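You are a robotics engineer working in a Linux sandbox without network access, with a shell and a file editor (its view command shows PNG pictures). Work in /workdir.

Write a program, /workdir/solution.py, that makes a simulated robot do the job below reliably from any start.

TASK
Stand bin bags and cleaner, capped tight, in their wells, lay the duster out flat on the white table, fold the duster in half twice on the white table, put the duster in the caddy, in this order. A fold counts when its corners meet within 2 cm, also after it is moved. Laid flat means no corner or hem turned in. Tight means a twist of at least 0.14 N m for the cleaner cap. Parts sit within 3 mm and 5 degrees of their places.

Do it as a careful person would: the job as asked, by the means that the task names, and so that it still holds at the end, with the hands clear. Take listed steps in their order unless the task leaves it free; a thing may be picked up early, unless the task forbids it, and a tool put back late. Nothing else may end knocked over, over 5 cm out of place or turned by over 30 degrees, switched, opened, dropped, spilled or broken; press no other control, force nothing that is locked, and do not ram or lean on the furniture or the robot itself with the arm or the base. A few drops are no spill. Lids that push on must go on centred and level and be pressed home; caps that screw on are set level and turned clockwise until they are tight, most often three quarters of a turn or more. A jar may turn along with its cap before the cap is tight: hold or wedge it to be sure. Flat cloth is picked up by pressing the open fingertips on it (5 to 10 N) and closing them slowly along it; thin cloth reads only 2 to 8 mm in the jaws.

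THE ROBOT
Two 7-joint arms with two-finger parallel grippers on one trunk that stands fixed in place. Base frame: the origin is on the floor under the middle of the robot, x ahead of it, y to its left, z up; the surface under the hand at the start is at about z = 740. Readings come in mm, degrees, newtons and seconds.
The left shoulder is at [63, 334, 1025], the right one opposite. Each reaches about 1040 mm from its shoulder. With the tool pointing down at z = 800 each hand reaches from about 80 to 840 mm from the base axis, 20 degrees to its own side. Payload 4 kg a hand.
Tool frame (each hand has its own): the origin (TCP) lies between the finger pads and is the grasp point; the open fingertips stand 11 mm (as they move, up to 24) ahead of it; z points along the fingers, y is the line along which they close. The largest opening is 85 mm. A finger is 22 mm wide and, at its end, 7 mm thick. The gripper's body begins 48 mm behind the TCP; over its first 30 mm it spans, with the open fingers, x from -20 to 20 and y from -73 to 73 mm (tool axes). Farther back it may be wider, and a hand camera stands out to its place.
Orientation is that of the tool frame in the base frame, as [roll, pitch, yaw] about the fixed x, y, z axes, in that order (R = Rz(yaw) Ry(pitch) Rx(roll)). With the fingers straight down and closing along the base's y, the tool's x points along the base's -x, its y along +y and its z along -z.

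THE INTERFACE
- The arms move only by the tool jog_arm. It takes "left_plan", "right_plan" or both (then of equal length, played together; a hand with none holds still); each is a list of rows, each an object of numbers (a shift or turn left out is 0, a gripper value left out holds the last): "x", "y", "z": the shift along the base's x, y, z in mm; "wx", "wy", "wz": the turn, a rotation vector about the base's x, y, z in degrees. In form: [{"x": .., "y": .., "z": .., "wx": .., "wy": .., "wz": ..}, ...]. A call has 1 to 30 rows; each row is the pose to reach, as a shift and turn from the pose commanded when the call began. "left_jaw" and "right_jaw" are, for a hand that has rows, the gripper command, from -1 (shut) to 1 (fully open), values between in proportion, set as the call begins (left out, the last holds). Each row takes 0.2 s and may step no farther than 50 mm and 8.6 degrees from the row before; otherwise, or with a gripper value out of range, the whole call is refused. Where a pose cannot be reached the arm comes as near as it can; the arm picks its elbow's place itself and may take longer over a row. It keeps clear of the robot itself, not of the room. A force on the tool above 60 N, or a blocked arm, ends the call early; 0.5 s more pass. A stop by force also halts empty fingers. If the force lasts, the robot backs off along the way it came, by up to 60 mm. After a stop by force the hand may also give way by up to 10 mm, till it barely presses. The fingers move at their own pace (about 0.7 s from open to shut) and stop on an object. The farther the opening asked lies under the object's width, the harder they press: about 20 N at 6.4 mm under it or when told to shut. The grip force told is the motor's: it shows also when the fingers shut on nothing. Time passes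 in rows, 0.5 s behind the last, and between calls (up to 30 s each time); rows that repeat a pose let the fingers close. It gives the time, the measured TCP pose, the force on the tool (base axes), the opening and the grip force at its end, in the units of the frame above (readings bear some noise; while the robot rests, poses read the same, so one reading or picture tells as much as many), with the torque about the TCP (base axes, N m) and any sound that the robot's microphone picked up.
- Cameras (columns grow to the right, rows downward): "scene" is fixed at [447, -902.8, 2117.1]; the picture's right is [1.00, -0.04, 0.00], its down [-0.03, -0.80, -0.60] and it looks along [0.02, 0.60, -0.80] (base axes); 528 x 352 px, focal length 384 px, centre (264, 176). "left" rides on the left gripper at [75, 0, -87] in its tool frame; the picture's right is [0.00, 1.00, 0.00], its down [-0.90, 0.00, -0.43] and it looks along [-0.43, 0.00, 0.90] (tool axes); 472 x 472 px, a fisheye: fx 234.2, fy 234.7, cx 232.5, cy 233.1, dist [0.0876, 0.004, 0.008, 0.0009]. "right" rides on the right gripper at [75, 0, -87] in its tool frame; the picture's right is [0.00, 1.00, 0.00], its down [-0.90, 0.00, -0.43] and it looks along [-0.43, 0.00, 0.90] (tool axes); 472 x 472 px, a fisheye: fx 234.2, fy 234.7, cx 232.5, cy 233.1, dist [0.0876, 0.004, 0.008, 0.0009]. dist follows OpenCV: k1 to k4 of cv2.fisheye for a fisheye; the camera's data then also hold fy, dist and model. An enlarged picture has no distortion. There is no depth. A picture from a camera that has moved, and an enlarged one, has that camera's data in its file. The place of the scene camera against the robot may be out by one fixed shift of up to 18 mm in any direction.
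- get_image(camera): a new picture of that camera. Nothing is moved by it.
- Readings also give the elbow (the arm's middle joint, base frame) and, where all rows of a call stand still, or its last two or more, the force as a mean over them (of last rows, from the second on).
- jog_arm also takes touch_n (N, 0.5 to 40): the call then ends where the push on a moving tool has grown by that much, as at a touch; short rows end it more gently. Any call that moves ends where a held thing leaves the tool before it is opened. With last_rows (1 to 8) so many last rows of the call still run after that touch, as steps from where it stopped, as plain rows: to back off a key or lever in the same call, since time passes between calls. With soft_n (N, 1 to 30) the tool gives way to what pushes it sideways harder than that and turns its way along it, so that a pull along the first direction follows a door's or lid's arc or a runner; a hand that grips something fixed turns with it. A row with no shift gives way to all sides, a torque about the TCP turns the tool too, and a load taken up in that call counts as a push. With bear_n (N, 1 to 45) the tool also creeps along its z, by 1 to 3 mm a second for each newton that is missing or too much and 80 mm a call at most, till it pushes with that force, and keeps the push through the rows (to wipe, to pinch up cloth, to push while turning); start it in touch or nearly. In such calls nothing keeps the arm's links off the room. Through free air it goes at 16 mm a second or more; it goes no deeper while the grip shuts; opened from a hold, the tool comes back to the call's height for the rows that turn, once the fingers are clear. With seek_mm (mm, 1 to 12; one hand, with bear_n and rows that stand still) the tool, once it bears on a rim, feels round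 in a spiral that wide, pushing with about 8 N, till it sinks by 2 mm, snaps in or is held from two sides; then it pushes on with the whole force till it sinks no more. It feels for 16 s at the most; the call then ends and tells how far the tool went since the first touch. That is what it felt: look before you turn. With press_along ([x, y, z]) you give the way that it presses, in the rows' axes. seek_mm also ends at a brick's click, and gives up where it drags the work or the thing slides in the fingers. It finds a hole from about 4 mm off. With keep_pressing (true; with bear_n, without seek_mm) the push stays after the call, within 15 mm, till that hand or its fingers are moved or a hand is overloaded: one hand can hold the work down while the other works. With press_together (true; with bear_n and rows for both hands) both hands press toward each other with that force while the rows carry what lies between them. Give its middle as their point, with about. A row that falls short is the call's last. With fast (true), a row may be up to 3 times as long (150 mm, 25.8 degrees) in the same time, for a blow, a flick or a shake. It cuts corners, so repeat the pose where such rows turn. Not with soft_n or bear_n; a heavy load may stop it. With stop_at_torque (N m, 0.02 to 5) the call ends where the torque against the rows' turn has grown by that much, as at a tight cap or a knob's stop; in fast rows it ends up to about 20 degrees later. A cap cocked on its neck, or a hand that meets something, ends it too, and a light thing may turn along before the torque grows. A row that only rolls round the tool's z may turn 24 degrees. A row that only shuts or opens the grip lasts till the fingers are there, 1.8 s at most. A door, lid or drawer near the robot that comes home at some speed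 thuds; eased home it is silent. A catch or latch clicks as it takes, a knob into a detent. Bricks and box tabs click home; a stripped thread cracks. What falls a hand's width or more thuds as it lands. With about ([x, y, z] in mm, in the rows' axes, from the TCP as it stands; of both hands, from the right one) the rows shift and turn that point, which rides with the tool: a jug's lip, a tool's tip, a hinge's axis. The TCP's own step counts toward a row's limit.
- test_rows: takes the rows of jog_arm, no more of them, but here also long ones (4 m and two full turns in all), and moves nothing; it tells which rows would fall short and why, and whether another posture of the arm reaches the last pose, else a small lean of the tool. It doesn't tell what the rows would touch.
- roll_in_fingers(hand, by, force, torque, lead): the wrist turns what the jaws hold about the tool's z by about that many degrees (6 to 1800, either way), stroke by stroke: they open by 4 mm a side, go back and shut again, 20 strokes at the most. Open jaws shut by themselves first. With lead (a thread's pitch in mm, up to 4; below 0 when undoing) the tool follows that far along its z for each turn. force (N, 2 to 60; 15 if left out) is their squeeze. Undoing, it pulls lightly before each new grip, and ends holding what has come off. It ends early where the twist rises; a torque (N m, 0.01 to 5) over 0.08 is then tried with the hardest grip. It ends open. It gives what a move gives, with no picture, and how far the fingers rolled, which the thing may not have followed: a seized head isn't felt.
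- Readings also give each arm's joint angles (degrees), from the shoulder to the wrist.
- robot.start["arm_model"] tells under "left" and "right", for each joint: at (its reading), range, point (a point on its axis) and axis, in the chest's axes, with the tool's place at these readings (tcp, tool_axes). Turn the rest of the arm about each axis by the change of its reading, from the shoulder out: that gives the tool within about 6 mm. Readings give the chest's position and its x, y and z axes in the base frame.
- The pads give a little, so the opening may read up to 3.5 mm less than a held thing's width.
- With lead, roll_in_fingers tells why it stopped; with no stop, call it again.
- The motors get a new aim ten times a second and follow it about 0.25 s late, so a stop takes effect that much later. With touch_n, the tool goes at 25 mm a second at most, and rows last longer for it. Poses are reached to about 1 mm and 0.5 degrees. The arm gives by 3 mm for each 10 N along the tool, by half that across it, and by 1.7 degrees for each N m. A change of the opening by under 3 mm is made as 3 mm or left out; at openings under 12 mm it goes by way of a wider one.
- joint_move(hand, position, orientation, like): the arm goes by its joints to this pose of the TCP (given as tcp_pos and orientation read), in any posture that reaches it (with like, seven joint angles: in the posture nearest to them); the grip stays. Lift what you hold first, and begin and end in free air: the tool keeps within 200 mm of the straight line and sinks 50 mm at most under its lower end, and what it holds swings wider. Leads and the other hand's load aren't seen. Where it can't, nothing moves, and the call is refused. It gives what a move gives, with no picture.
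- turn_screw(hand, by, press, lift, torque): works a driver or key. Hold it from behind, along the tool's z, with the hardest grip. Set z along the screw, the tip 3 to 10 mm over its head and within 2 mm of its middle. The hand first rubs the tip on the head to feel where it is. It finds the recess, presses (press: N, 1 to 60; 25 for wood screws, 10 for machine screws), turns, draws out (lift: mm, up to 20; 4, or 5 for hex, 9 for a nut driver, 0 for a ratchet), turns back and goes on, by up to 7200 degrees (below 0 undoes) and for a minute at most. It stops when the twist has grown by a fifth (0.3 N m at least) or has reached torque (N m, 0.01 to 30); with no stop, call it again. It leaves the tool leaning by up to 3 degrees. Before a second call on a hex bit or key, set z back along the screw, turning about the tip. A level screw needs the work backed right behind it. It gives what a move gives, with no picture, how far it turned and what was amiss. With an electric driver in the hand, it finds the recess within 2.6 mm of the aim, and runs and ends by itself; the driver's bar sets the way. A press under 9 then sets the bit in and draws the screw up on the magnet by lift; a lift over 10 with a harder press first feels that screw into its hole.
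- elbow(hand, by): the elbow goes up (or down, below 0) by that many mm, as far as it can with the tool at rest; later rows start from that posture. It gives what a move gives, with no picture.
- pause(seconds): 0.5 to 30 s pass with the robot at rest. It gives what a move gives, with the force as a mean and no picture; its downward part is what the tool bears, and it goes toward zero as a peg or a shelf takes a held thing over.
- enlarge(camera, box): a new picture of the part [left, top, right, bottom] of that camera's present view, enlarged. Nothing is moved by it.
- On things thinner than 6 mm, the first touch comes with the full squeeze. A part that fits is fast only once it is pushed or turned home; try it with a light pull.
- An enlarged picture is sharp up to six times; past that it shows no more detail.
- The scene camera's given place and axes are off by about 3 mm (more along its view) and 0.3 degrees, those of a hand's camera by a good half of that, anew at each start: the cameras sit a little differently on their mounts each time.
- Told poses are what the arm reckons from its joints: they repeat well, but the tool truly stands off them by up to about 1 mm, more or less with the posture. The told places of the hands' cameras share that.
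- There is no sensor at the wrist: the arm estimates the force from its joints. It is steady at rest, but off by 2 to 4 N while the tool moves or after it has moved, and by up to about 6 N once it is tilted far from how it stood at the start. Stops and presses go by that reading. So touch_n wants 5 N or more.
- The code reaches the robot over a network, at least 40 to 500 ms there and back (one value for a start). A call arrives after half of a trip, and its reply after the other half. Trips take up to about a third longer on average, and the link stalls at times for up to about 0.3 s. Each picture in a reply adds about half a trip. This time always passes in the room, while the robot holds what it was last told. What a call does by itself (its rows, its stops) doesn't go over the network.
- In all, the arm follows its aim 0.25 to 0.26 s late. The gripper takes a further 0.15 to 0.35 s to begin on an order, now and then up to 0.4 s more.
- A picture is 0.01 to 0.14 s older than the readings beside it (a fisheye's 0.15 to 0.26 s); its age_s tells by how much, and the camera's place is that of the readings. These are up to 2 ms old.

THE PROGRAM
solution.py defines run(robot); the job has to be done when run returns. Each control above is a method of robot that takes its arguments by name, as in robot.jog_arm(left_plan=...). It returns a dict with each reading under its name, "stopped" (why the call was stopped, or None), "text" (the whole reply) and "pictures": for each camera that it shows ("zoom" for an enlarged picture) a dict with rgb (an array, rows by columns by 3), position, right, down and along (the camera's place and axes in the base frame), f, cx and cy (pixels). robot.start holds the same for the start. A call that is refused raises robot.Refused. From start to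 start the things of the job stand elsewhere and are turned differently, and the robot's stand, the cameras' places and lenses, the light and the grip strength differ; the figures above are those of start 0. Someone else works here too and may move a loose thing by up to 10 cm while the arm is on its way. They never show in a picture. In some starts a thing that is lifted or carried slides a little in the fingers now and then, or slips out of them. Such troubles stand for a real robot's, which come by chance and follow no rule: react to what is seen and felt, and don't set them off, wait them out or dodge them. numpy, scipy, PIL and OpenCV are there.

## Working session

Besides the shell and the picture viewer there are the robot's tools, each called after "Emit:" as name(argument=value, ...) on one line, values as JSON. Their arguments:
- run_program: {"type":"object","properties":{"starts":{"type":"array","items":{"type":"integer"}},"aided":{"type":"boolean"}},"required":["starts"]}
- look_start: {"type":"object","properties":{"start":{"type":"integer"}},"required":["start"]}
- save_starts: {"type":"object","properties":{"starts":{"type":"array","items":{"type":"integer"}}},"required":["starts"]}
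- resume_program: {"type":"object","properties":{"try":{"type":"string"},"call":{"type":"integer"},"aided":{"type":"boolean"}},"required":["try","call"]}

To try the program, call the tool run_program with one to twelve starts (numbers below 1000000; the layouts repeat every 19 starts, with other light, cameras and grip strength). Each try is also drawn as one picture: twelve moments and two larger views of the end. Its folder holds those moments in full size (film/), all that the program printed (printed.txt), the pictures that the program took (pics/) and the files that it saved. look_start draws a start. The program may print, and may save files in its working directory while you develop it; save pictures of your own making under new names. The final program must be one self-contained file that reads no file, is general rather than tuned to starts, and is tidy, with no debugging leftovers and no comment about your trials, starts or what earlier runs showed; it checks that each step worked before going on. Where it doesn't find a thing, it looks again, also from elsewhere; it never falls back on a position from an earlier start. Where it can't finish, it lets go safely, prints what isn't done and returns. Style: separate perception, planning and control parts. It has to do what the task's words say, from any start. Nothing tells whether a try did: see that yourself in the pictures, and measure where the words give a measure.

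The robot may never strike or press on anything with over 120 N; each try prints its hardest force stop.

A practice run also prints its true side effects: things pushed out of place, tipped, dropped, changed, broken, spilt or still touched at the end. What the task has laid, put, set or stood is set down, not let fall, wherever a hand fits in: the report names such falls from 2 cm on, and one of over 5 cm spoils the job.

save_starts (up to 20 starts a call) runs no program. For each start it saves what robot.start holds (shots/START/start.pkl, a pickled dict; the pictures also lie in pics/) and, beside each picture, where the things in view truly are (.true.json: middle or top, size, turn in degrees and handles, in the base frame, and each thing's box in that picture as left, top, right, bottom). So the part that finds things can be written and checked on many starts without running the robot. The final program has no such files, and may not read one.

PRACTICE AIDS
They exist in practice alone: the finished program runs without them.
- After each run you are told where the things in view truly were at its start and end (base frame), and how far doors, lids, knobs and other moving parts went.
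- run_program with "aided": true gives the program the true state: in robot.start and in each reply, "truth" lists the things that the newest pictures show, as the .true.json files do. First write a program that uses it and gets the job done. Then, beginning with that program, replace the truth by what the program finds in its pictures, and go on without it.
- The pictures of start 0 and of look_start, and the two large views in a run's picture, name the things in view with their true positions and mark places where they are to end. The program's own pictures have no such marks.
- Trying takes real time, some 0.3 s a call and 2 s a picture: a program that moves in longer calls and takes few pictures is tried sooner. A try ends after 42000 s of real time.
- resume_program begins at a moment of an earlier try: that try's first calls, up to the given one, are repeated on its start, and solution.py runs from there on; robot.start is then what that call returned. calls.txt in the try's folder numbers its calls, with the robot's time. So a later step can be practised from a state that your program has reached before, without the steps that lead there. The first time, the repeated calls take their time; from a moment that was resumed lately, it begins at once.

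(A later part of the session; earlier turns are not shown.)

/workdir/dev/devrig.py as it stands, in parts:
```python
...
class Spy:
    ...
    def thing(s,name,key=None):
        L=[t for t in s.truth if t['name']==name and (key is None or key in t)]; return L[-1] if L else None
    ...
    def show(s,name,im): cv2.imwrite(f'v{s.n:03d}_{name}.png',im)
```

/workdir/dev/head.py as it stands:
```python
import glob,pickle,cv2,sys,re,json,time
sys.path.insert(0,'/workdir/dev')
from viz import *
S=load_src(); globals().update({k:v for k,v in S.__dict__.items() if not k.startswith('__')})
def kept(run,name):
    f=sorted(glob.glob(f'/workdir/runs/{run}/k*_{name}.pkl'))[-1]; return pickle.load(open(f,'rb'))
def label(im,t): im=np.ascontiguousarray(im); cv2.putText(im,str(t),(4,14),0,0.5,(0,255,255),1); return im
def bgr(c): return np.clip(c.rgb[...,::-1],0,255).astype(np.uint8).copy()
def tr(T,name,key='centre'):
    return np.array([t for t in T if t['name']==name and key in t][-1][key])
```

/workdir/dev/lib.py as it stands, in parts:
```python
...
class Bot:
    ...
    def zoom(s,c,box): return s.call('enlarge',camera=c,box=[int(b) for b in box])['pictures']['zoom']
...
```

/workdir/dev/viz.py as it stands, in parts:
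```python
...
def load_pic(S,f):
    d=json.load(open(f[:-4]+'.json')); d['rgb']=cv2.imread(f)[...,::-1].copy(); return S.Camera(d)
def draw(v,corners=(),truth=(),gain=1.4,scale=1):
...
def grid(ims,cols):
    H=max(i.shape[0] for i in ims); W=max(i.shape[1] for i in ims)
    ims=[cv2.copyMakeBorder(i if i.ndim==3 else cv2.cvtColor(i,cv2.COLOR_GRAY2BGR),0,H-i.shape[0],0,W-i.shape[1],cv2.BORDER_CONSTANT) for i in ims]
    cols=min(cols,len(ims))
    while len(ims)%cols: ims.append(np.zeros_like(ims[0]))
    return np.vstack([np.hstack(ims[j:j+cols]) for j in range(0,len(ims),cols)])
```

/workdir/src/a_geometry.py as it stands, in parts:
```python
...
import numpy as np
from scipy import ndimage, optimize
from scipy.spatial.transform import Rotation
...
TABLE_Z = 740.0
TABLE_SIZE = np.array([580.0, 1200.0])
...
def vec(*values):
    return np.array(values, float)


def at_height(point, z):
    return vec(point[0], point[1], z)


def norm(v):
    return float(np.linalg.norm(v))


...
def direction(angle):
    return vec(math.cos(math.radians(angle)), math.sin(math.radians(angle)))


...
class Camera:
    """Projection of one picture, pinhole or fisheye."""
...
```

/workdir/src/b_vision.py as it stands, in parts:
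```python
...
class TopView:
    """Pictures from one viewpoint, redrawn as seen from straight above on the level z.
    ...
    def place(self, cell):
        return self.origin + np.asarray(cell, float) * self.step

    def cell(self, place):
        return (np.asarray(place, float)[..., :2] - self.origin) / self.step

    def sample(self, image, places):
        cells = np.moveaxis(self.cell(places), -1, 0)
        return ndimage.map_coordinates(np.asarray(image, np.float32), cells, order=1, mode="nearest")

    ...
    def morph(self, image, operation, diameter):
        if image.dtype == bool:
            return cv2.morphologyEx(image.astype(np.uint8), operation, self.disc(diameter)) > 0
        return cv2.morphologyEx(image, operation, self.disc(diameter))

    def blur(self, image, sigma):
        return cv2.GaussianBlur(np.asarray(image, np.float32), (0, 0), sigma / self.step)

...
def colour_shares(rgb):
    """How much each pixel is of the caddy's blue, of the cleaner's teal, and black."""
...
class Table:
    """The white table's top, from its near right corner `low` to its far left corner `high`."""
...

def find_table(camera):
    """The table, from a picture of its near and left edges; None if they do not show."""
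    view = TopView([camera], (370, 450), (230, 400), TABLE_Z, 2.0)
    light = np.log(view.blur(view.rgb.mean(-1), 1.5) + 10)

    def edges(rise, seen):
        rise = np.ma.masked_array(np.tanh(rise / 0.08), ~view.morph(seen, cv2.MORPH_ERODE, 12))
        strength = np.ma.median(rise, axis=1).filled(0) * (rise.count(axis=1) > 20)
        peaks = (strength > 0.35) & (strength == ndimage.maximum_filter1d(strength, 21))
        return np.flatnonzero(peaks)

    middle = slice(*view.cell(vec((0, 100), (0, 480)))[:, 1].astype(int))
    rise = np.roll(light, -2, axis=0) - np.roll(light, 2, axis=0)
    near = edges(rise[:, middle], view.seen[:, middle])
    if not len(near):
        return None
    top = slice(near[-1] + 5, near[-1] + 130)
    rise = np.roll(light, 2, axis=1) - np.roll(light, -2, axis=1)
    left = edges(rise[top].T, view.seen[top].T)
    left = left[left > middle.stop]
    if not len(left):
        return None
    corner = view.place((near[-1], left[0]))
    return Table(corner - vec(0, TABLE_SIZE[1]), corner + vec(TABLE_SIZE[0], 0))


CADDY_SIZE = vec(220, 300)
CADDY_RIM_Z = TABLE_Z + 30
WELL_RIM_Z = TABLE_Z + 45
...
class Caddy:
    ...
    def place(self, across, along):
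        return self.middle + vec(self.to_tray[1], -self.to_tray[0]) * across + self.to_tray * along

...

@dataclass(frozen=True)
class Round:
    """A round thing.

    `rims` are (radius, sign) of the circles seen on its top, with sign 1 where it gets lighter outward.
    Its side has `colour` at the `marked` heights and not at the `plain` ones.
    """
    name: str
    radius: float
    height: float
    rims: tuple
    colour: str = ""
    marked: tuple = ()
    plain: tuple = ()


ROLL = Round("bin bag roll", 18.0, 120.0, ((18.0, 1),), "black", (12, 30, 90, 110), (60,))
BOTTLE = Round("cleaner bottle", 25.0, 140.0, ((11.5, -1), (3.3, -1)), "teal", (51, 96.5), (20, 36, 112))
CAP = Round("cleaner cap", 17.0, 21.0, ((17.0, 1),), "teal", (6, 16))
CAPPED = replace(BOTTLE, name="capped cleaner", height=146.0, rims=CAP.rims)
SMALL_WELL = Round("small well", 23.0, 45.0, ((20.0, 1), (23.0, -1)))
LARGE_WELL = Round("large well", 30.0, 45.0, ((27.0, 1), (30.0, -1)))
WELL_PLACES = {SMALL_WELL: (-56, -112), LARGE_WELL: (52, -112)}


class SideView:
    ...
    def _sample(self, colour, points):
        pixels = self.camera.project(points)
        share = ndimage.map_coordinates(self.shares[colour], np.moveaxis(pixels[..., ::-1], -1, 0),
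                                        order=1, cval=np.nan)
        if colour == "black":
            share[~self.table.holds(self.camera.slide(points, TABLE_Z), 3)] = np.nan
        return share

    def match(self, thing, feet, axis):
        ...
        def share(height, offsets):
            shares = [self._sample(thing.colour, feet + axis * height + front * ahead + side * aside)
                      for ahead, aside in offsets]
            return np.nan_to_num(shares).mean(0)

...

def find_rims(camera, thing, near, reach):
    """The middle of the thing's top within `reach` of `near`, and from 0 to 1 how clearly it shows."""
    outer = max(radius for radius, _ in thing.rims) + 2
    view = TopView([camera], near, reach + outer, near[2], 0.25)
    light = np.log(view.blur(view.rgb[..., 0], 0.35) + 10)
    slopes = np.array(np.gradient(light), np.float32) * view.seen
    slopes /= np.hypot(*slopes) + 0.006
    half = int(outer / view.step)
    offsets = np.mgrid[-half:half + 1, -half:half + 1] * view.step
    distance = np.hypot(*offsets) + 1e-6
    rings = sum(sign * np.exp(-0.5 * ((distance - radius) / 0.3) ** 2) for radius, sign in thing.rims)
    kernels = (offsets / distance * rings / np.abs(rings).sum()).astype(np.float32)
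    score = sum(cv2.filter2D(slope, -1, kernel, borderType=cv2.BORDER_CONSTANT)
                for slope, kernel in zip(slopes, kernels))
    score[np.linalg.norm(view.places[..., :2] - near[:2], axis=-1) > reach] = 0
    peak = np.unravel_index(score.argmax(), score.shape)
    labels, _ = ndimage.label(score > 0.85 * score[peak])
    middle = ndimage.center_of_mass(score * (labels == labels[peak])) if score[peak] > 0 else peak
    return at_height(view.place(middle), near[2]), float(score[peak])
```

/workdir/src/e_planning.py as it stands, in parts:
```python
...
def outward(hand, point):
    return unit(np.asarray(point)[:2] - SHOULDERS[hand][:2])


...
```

```bash
cd /workdir; grep -E '^    c(38|39|4[0-9]) ' runs/026_start18/log.txt | cut -c1-250; ls runs/026_start18/film
```

```text
    c38 t=63.1 jog_arm right_jaw=0.46 |r n=7 p=[403.5,-70.9,894.9] f=[-0.5,1.1,-0.1] tz=0.32 o=62.4 g=0.0 j=[23,28,-19,102,11,52,-17] # 
    c39 t=63.9 jog_arm  |r n=1 p=[403.2,-71.1,895.2] f=[0.1,0.8,0.8] tz=0.24 o=62.4 g=0.0 j=[23,28,-19,102,11,52,-18] # 
    c40 t=66.7 jog_arm touch_n=10 |r n=2 p=[403.2,-71.5,838.0] f=[-0.9,0.5,1.1] tz=0.32 o=62.4 g=0.1 j=[25,33,-17,106,14,42,-20] # 
    c41 t=68.5 jog_arm right_jaw=-1.0 |r n=3 p=[402.9,-71.6,837.6] f=[-0.3,0.7,2.1] tz=0.35 o=35.6 g=22.6 j=[25,33,-17,106,14,42,-20] # 
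    c42 t=70.2 jog_arm  |r n=15 p=[434.6,-156.5,901.1] f=[0.4,0.6,0.7] tz=-0.03 o=22.8 g=1.4 j=[11,25,-18,105,10,51,-4] !! stopped in row 7 (right hand): the held thing left the tool; the commanded pose is now the measured one # 
    c43 t=72.7 jog_arm  |r n=6 p=[515.1,-381.1,888.7] f=[-0.6,-1.0,1.3] tz=0.01 o=0.0 g=18.6 j=[-16,31,-15,97,10,53,28] # 
    c44 t=74.2 jog_arm  |r n=1 p=[516.2,-384.3,888.7] f=[-0.9,-0.2,0.5] tz=-0.02 o=0.0 g=18.3 j=[-17,31,-15,97,10,53,28] # 
    c45 t=74.9 jog_arm  |r n=1 p=[515.2,-382.4,889.8] f=[-0.1,0.4,1.7] tz=-0.1 o=0.0 g=18.7 j=[-17,31,-15,97,10,53,28] # 
    c46 t=77.9 jog_arm touch_n=7 |r n=12 p=[515.2,-383.0,842.3] f=[-0.3,1.0,1.5] tz=0.04 o=0.0 g=19.3 j=[-16,35,-14,100,10,46,28] # 
    c47 t=79.0 jog_arm bear_n=5 |r n=3 p=[515.4,-382.8,839.8] f=[-0.5,-0.4,1.2] tz=0.11 o=0.0 g=18.3 j=[-16,35,-14,100,11,46,28] # 
    c48 t=81.0 jog_arm right_jaw=0.36 |r n=2 p=[515.4,-382.7,839.8] f=[-0.4,-0.3,1.4] tz=0.12 o=58.0 g=0.1 j=[-16,35,-14,100,11,46,28] # 
    c49 t=82.5 jog_arm  |r n=5 p=[515.0,-382.8,960.5] f=[-1.3,-1.4,0.1] tz=-0.14 o=58.0 g=0.0 j=[-18,26,-16,91,7,64,30] # 
00_0s.png
01_17s.png
02_23s.png
03_39s.png
04_52s.png
05_63s.png
06_68s.png
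07_81s.png
08_92s.png
09_104s.png
10_112s.png
11_125s.png
```

View /workdir/runs/026_start18/film.png

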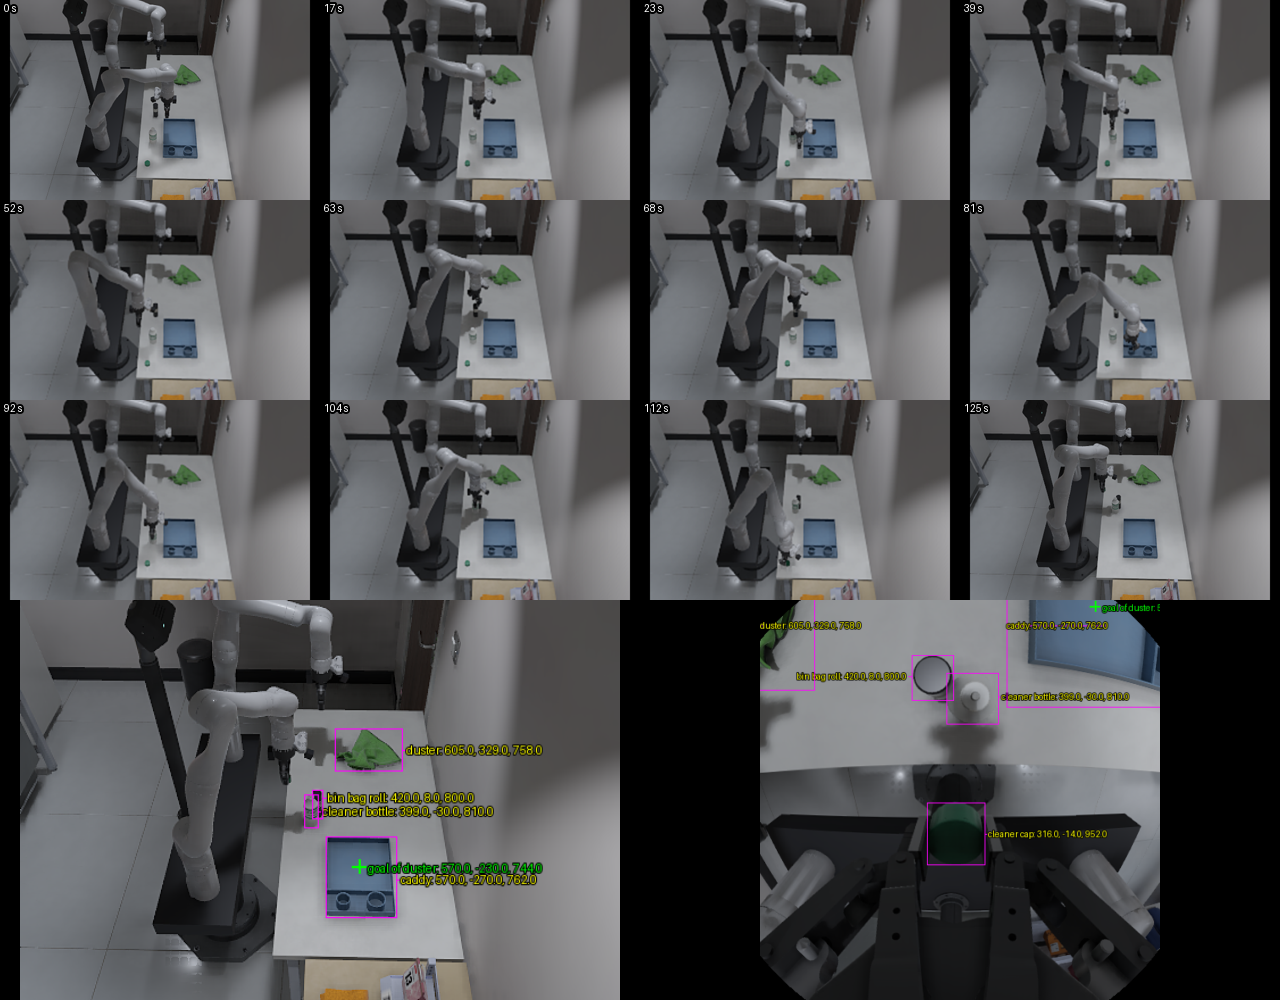

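```bash
cd /workdir; ls runs/026_start18/pics | grep png | tail -4; python3 - <<'E'
exec(open('dev/head.py').read())
f=sorted(glob.glob('runs/026_start18/pics/*zoom.png'))
ims=[cv2.imread(x) for x in (f[-3],f[-5])]
v=TopView([load_pic(S,sorted(glob.glob('runs/026_start10/pics/*left.png'))[-1])],(370, 300), (230, 500), TABLE_Z, 1.0); ims.append(draw(v))
cv2.imwrite('tmp/a.png',grid(ims,3)[:, :1900] if 0 else np.hstack([cv2.copyMakeBorder(i,0,472-i.shape[0],0,0,0) for i in ims]))
E
```

```text
083_zoom.png
094_zoom.png
096_zoom.png
098_zoom.png
```

View /workdir/tmp/a.png

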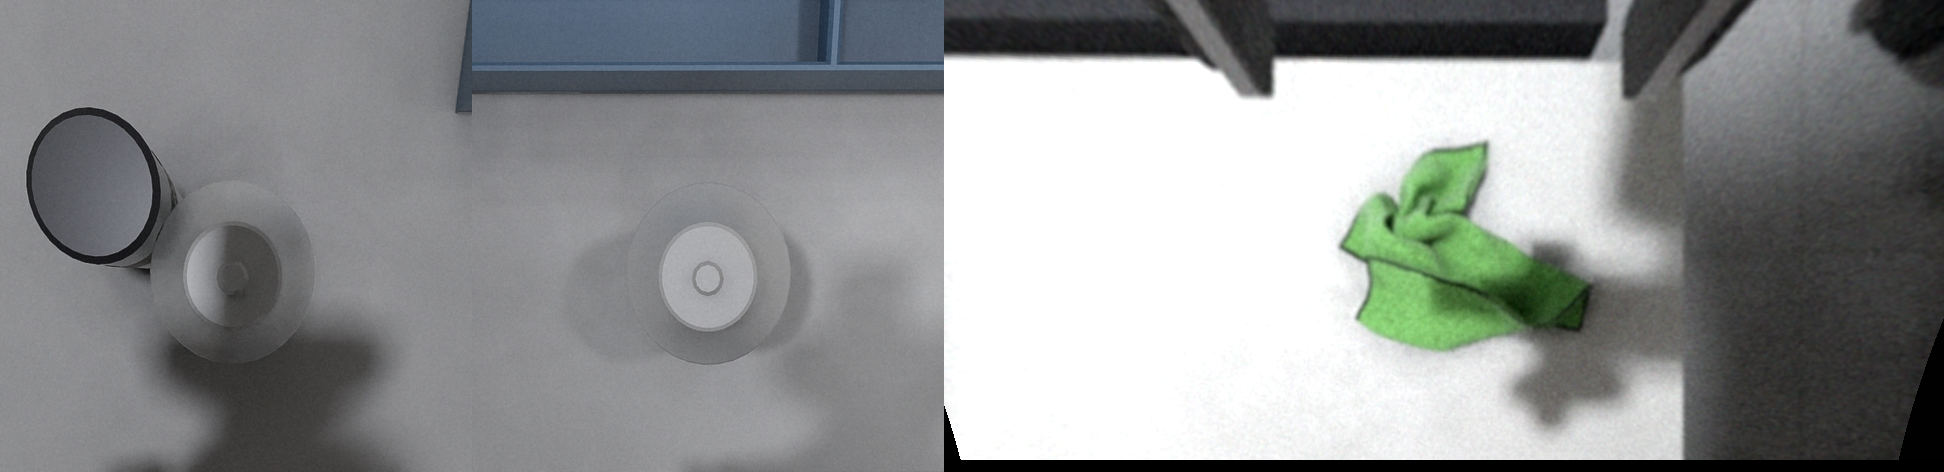

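```bash
cd /workdir; python3 - <<'E'
s=open('src/b_vision.py').read()
i=s.index('def find_rims')
s=s[:i]+'''def find_rims(camera, thing, near, reach):
    """The middle of the thing's top within `reach` of `near`, and from 0 to 1 how clearly it shows."""
    outer = max(thing.rims) + 2
    view = TopView([camera], near, reach + outer, near[2], 0.25)
    slope_x, slope_y = np.gradient(np.log(view.blur(view.rgb[..., 0], 0.3) + 10))
    slope = (slope_x + 1j * slope_y) * view.seen
    edges = slope ** 2 / (np.abs(slope) ** 2 + 0.007 ** 2)
    half = int(outer / view.step)
    x, y = np.mgrid[-half:half + 1, -half:half + 1] * view.step
    rings = sum(np.exp(-0.5 * ((np.hypot(x, y) - radius) / 0.25) ** 2) for radius in thing.rims)
    score = signal.fftconvolve(edges, rings / rings.sum() * np.exp(-2j * np.arctan2(y, x)), "same").real
    score[np.linalg.norm(view.places[..., :2] - near[:2], axis=-1) > reach] = 0
    peak = np.unravel_index(score.argmax(), score.shape)
    if score[peak] <= 0:
        return near, 0.0
    labels, _ = ndimage.label(score > 0.85 * score[peak])
    return at_height(view.place(ndimage.center_of_mass(score * (labels == labels[peak]))), near[2]), float(score[peak])
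'''
s=s.replace("((18.0, 1),)","(18.0,)").replace("((11.5, -1), (3.3, -1))","(3.5, 11.5, 12.5)").replace("((17.0, 1),)","(17.0,)").replace("((20.0, 1), (23.0, -1))","(20.0, 23.0)").replace("((27.0, 1), (30.0, -1))","(27.0, 30.0)")
s=s.replace("`rims` are (radius, sign) of the circles seen on its top, with sign 1 where it gets lighter outward.","`rims` are the radii of the circles seen on its top.")
i=s.index('def find_table'); j=s.index('CADDY_SIZE =')
s=s[:i]+'''def find_table(camera):
    """The table, from a picture of its near and left edges; None if they do not show."""
    view = TopView([camera], (370, 400), (230, 400), TABLE_Z, 2.0)
    light = np.log(view.blur(view.rgb.mean(-1), 1.5) + 10)
    grey = view.blur(view.rgb[..., 2], 2) > 0.7 * view.blur(view.rgb[..., 1], 2) - 3
    usable = view.morph(view.seen & grey, cv2.MORPH_ERODE, 16)

    def edges(rise, usable):
        share = (np.tanh(rise / 0.05) * usable).sum(1) / np.maximum(usable.sum(1), 0.6 * usable.shape[1])
        strength = share - ndimage.median_filter(share, 31)
        return np.flatnonzero((share > 0.55) & (strength > 0.35) & (share == ndimage.maximum_filter1d(share, 21)))

    middle = slice(0, int(view.cell(vec(0, 480))[1]))
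    rise = np.roll(light, -1, axis=0) - np.roll(light, 1, axis=0)
    near = edges(rise[:, middle], usable[:, middle])
    if not len(near):
        return None
    top = slice(near[-1] + 5, near[-1] + 130)
    rise = np.roll(light, 1, axis=1) - np.roll(light, -1, axis=1)
    left = edges(rise[top].T, usable[top].T)
    left = left[left > middle.stop]
    if not len(left):
        return None
    corner = view.place((near[-1], left[0]))
    return Table(corner - vec(0, TABLE_SIZE[1]), corner + vec(TABLE_SIZE[0], 0))


'''+s[j:]
open('src/b_vision.py','w').write(s)
s=open('src/a_geometry.py').read().replace('import ndimage, optimize','import ndimage, optimize, signal'); open('src/a_geometry.py','w').write(s)
E
cat > tmp/t1.py <<'E'
exec(open('dev/head.py').read())
o=[]
for n in range(19):
    r=glob.glob(f'runs/02[34]_start{n}')[0][5:]
    k=kept(r,'nearfish1'); T=k['truth']; tab=tr(T,'white table','top'); t0=time.time()
    t=find_table(Camera(kept(r,'home_left')['obj'])); o.append(f'{n}:{((t.low+t.high)/2-tab[:2]).round() if t else None}')
print(*o)
for nm,th,p in (('bottle',BOTTLE,(392,-294,880)),('cap',CAP,(363,-468,761)),('roll',ROLL,(402,-70,860)),('small',SMALL_WELL,(515,-382,785)),('large',LARGE_WELL,(620,-382,785))):
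    c=Camera(kept('022_start18',nm)['obj'])
    print(nm,find_rims(c,th,vec(*p),20),[round(find_rims(c,t,at_height(p,740+t.height),20)[1],2) for t in (BOTTLE,CAP,ROLL,SMALL_WELL,LARGE_WELL)])
print(find_rims(load_pic(S,'runs/026_start18/pics/094_zoom.png'),BOTTLE,vec(400,-30,880),25))
E
python3 tmp/t1.py
```

```text
0:[-138.    2.] 1:[  2. 118.] 2:[2. 4.] 3:[0. 2.] 4:[6. 0.] 5:[-4.  2.] 6:[2. 0.] 7:[  2. 118.] 8:[-4. -2.] 9:[ 0. -2.] 10:None 11:[-12.  -4.] 12:[0. 0.] 13:[-2.  0.] 14:[-12.  -2.] 15:[ 6. -2.] 16:[ 4. -2.] 17:[ 0. -2.] 18:[0. 2.]
bottle (array([ 391.97561034, -293.52384385,  880.        ]), 0.8958973138651756) [0.9, 0.33, 0.42, 0.27, 0.25]
cap (array([ 363.68553914, -467.35837117,  761.        ]), 0.9740986706408884) [0.27, 0.97, 0.24, 0.21, 0.18]
roll (array([402.4059243 , -69.55417988, 860.        ]), 0.9701061312799073) [0.33, 0.52, 0.97, 0.42, 0.31]
small (array([ 514.70160383, -382.14919789,  785.        ]), 0.646478581819497) [0.58, 0.69, 0.54, 0.65, 0.35]
large (array([ 622.81844359, -382.28118068,  785.        ]), 0.659606771989547) [0.69, 0.45, 0.92, 0.54, 0.66]
(array([399.67661548, -29.47037491, 880.        ]), 0.6628847025326448)
```

```bash
cd /workdir; cat > tmp/t2.py <<'E'
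exec(open('dev/head.py').read())
for nm,p in (('small',(515,-382,785)),('large',(622,-382,785))):
    c=Camera(kept('022_start18',nm)['obj'])
    print(nm,[(r,round(find_rims(c,replace(SMALL_WELL,rims=(r,)),vec(*p),3)[1],2)) for r in np.arange(19,32,0.25).tolist() if find_rims(c,replace(SMALL_WELL,rims=(r,)),vec(*p),3)[1]>0.5])
ims=[]
for n in (0,1,10,11):
    r=glob.glob(f'runs/02[34]_start{n}')[0][5:]
    v=TopView([Camera(kept(r,'home_left')['obj'])],(370, 400), (230, 400), TABLE_Z, 1.0); ims.append(label(draw(v,gain=1.2),n))
cv2.imwrite('tmp/a.png',grid(ims,2))
E
python3 tmp/t2.py
```

```text
small [(19.0, 0.84), (19.25, 0.69), (19.5, 0.77), (19.75, 0.8), (20.0, 0.77), (20.25, 0.72), (20.5, 0.91), (20.75, 0.97), (21.0, 0.95), (21.25, 0.81), (21.5, 0.81), (21.75, 0.82), (22.0, 0.76), (22.25, 0.79), (22.5, 0.92), (22.75, 0.88), (23.0, 0.69), (23.25, 0.6), (23.5, 0.56), (23.75, 0.51)]
large [(20.5, 0.52), (20.75, 0.56), (21.0, 0.67), (21.25, 0.85), (21.5, 0.92), (21.75, 0.89), (22.0, 0.72), (22.5, 0.51), (22.75, 0.57), (23.0, 0.61), (23.25, 0.64), (23.5, 0.6), (23.75, 0.59), (24.0, 0.6), (24.25, 0.56), (24.5, 0.57), (24.75, 0.59), (25.0, 0.61), (25.25, 0.76), (25.5, 0.92), (25.75, 0.97), (26.0, 0.93), (26.25, 0.74), (26.5, 0.71), (26.75, 0.77), (27.0, 0.79), (27.25, 0.74), (27.5, 0.75), (27.75, 0.89), (28.0, 0.96), (28.25, 0.95), (28.5, 0.81), (28.75, 0.83), (29.0, 0.85), (29.25, 0.79), (29.5, 0.8), (29.75, 0.92), (30.0, 0.91), (30.25, 0.77), (30.5, 0.62), (30.75, 0.55), (31.0, 0.51)]
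```

View /workdir/tmp/a.png

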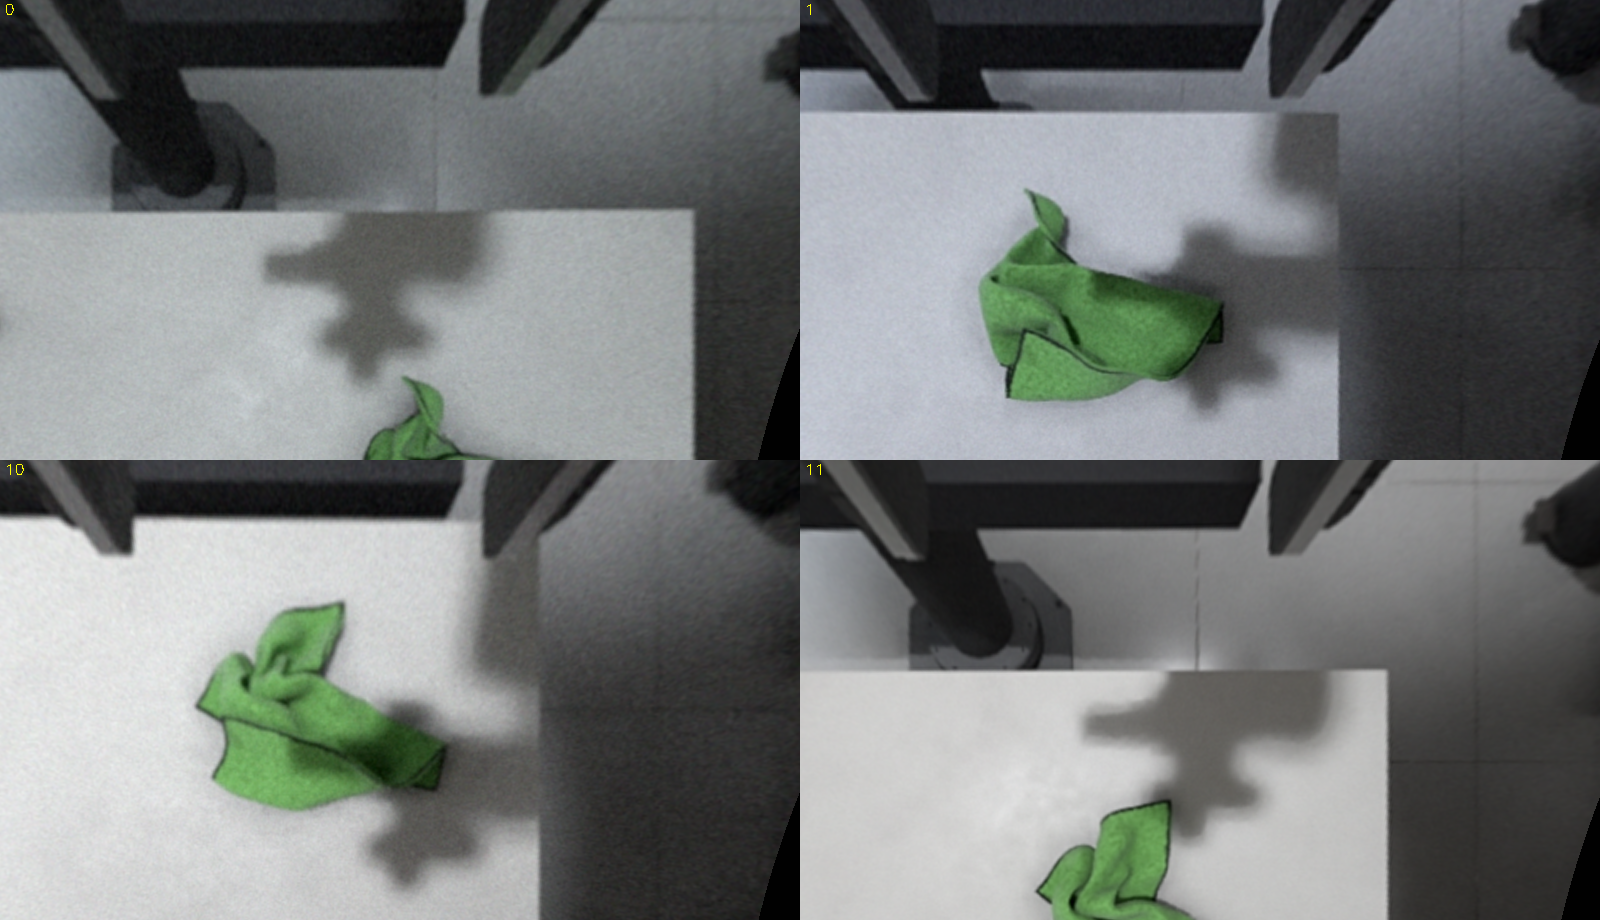

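```bash
cd /workdir; python3 - <<'E'
s=open('src/b_vision.py').read()
s=s.replace("(20.0, 23.0))","(20.8, 22.6), \"blue\")").replace("(27.0, 30.0))","(25.8, 28.0, 29.9), \"blue\")")
i=s.index('    def edges(rise, usable):'); j=s.index('    left = left[left > middle.stop]')
s=s[:i]+'''    def edges(light, usable):
        light = ndimage.uniform_filter1d(light, 7, axis=1)
        rise = np.roll(light, -1, axis=0) - np.roll(light, 1, axis=0)
        step = rise - (np.roll(rise, 4, axis=0) + np.roll(rise, -4, axis=0)) / 2
        sharp = np.tanh(np.minimum(np.abs(rise), np.abs(step)) / 0.04) * usable
        share = sharp.sum(1) / np.maximum(usable.sum(1), 0.6 * usable.shape[1])
        rising = np.where(share > 0.62, (np.abs(rise) * usable).sum(1), 0)
        return np.flatnonzero((rising > 0) & (rising == ndimage.maximum_filter1d(rising, 21)))

    middle = slice(0, int(view.cell(vec(0, 480))[1]))
    near = edges(light[:, middle], usable[:, middle])
    if not len(near):
        return None
    top = slice(near[-1] + 5, near[-1] + 130)
    left = edges(light[top].T, usable[top].T)
'''+s[j:]
s=s.replace("usable = view.morph(view.seen & grey, cv2.MORPH_ERODE, 16)","usable = view.morph(view.seen & grey, cv2.MORPH_ERODE, 16)\n    usable[:6] = usable[-6:] = usable[:, :6] = usable[:, -6:] = False")
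s=s.replace('''    return at_height(view.place(ndimage.center_of_mass(score * (labels == labels[peak]))), near[2]), float(score[peak])
''','''    middle = view.place(ndimage.center_of_mass(score * (labels == labels[peak])))
    rim = middle + np.array([direction(angle) for angle in range(0, 360, 10)]) * (outer - 3)
    shares = {colour: view.sample(share, rim).mean() for colour, share in colour_shares(view.rgb).items()}
    fits = shares[thing.top] > 0.4 if thing.top else shares["blue"] + shares["teal"] < 0.4
    return at_height(middle, near[2]), float(score[peak]) * fits
''')
i=s.index("@dataclass(frozen=True)\nclass Round"); j=s.index("WELL_PLACES")
s=s[:i]+'''@dataclass(frozen=True)
class Round:
    """A round thing.

    `rims` are the radii of the circles on its top, whose edge has the colour `top`, if any.
    Its side has the colour `side` at the `marked` heights and not at the `plain` ones.
    """
    name: str
    radius: float
    height: float
    rims: tuple
    top: str
    side: str = ""
    marked: tuple = ()
    plain: tuple = ()


ROLL = Round("bin bag roll", 18.0, 120.0, (18.0,), "black", "black", (12, 30, 90, 110), (60,))
BOTTLE = Round("cleaner bottle", 25.0, 140.0, (3.5, 11.5, 12.5), "", "teal", (51, 96.5), (20, 36, 112))
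CAP = Round("cleaner cap", 17.0, 21.0, (17.0,), "teal", "teal", (6, 16))
CAPPED = replace(BOTTLE, name="capped cleaner", height=146.0, rims=CAP.rims, top=CAP.top)
SMALL_WELL = Round("small well", 23.0, 45.0, (20.8, 22.6), "blue")
LARGE_WELL = Round("large well", 30.0, 45.0, (25.8, 28.0, 29.9), "blue")
'''+s[j:]
s=s.replace("self._sample(thing.colour,","self._sample(thing.side,")
open('src/b_vision.py','w').write(s)
E
python3 tmp/t1.py
```

```text
0:[0. 4.] 1:[ 0. -2.] 2:[  -2. -136.] 3:[  -6. -140.] 4:[2. 2.] 5:[ 0. -2.] 6:[0. 2.] 7:[0. 0.] 8:[  -2. -132.] 9:[ 0. -2.] 10:[-4. -2.] 11:[ 0. -2.] 12:[-6.  0.] 13:[-2.  0.] 14:[2. 0.] 15:[2. 0.] 16:[ 2. -2.] 17:[   0. -142.] 18:[-2.  2.]
bottle (array([ 391.97561034, -293.52384385,  880.        ]), np.float64(0.8958973138651756)) [np.float64(0.9), np.float64(0.0), np.float64(0.0), np.float64(0.0), np.float64(0.0)]
cap (array([ 363.68553914, -467.35837117,  761.        ]), np.float64(0.9740986706408884)) [np.float64(0.27), np.float64(0.97), np.float64(0.0), np.float64(0.0), np.float64(0.0)]
roll (array([402.4059243 , -69.55417988, 860.        ]), np.float64(0.9701061312799073)) [np.float64(0.33), np.float64(0.0), np.float64(0.97), np.float64(0.0), np.float64(0.0)]
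small (array([ 514.4366562 , -381.24073341,  785.        ]), np.float64(0.0)) [np.float64(0.58), np.float64(0.0), np.float64(0.0), np.float64(0.0), np.float64(0.0)]
large (array([ 622.69030162, -382.21104218,  785.        ]), np.float64(0.9579217265578985)) [np.float64(0.0), np.float64(0.0), np.float64(0.0), np.float64(0.61), np.float64(0.96)]
(array([399.67661548, -29.47037491, 880.        ]), np.float64(0.6628847025326448))
```

```bash
cd /workdir; python3 - <<'E'
exec(open('dev/head.py').read())
# table white in each kind of picture
for n in (0,3,5,15,16):
    r=glob.glob(f'runs/02[34]_start{n}')[0][5:]; o=[]
    for v in ('home_right','homez_right','near0','near1','nearfish0'):
        im=kept(r,v)['obj']['rgb']; p=im[:im.shape[0]//2].reshape(-1,3).astype(float); g=p[p.min(1)>0.75*p.max(1)]; b=g[g.sum(1)>=np.percentile(g.sum(1),60)]; o.append(np.median(b,0).astype(int).tolist())
    print(n,o)
ims=[]
for n in (2,3):
    r=glob.glob(f'runs/02[34]_start{n}')[0][5:]
    v=TopView([Camera(kept(r,'home_left')['obj'])],(370, 400), (230, 400), TABLE_Z, 1.0); ims.append(label(draw(v,gain=1.2),n))
cv2.imwrite('tmp/a.png',grid(ims,2))
E
```

```text
0 [[149, 156, 160], [157, 165, 166], [161, 168, 170], [140, 147, 148], [163, 171, 173]]
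3 [[168, 168, 169], [189, 189, 190], [181, 181, 182], [146, 146, 147], [170, 169, 171]]
5 [[179, 175, 171], [199, 194, 190], [205, 200, 196], [171, 167, 164], [190, 186, 182]]
15 [[178, 176, 169], [178, 176, 168], [169, 167, 160], [145, 143, 136], [175, 174, 167]]
16 [[147, 149, 148], [144, 146, 143], [172, 174, 172], [139, 140, 139], [141, 143, 142]]
```

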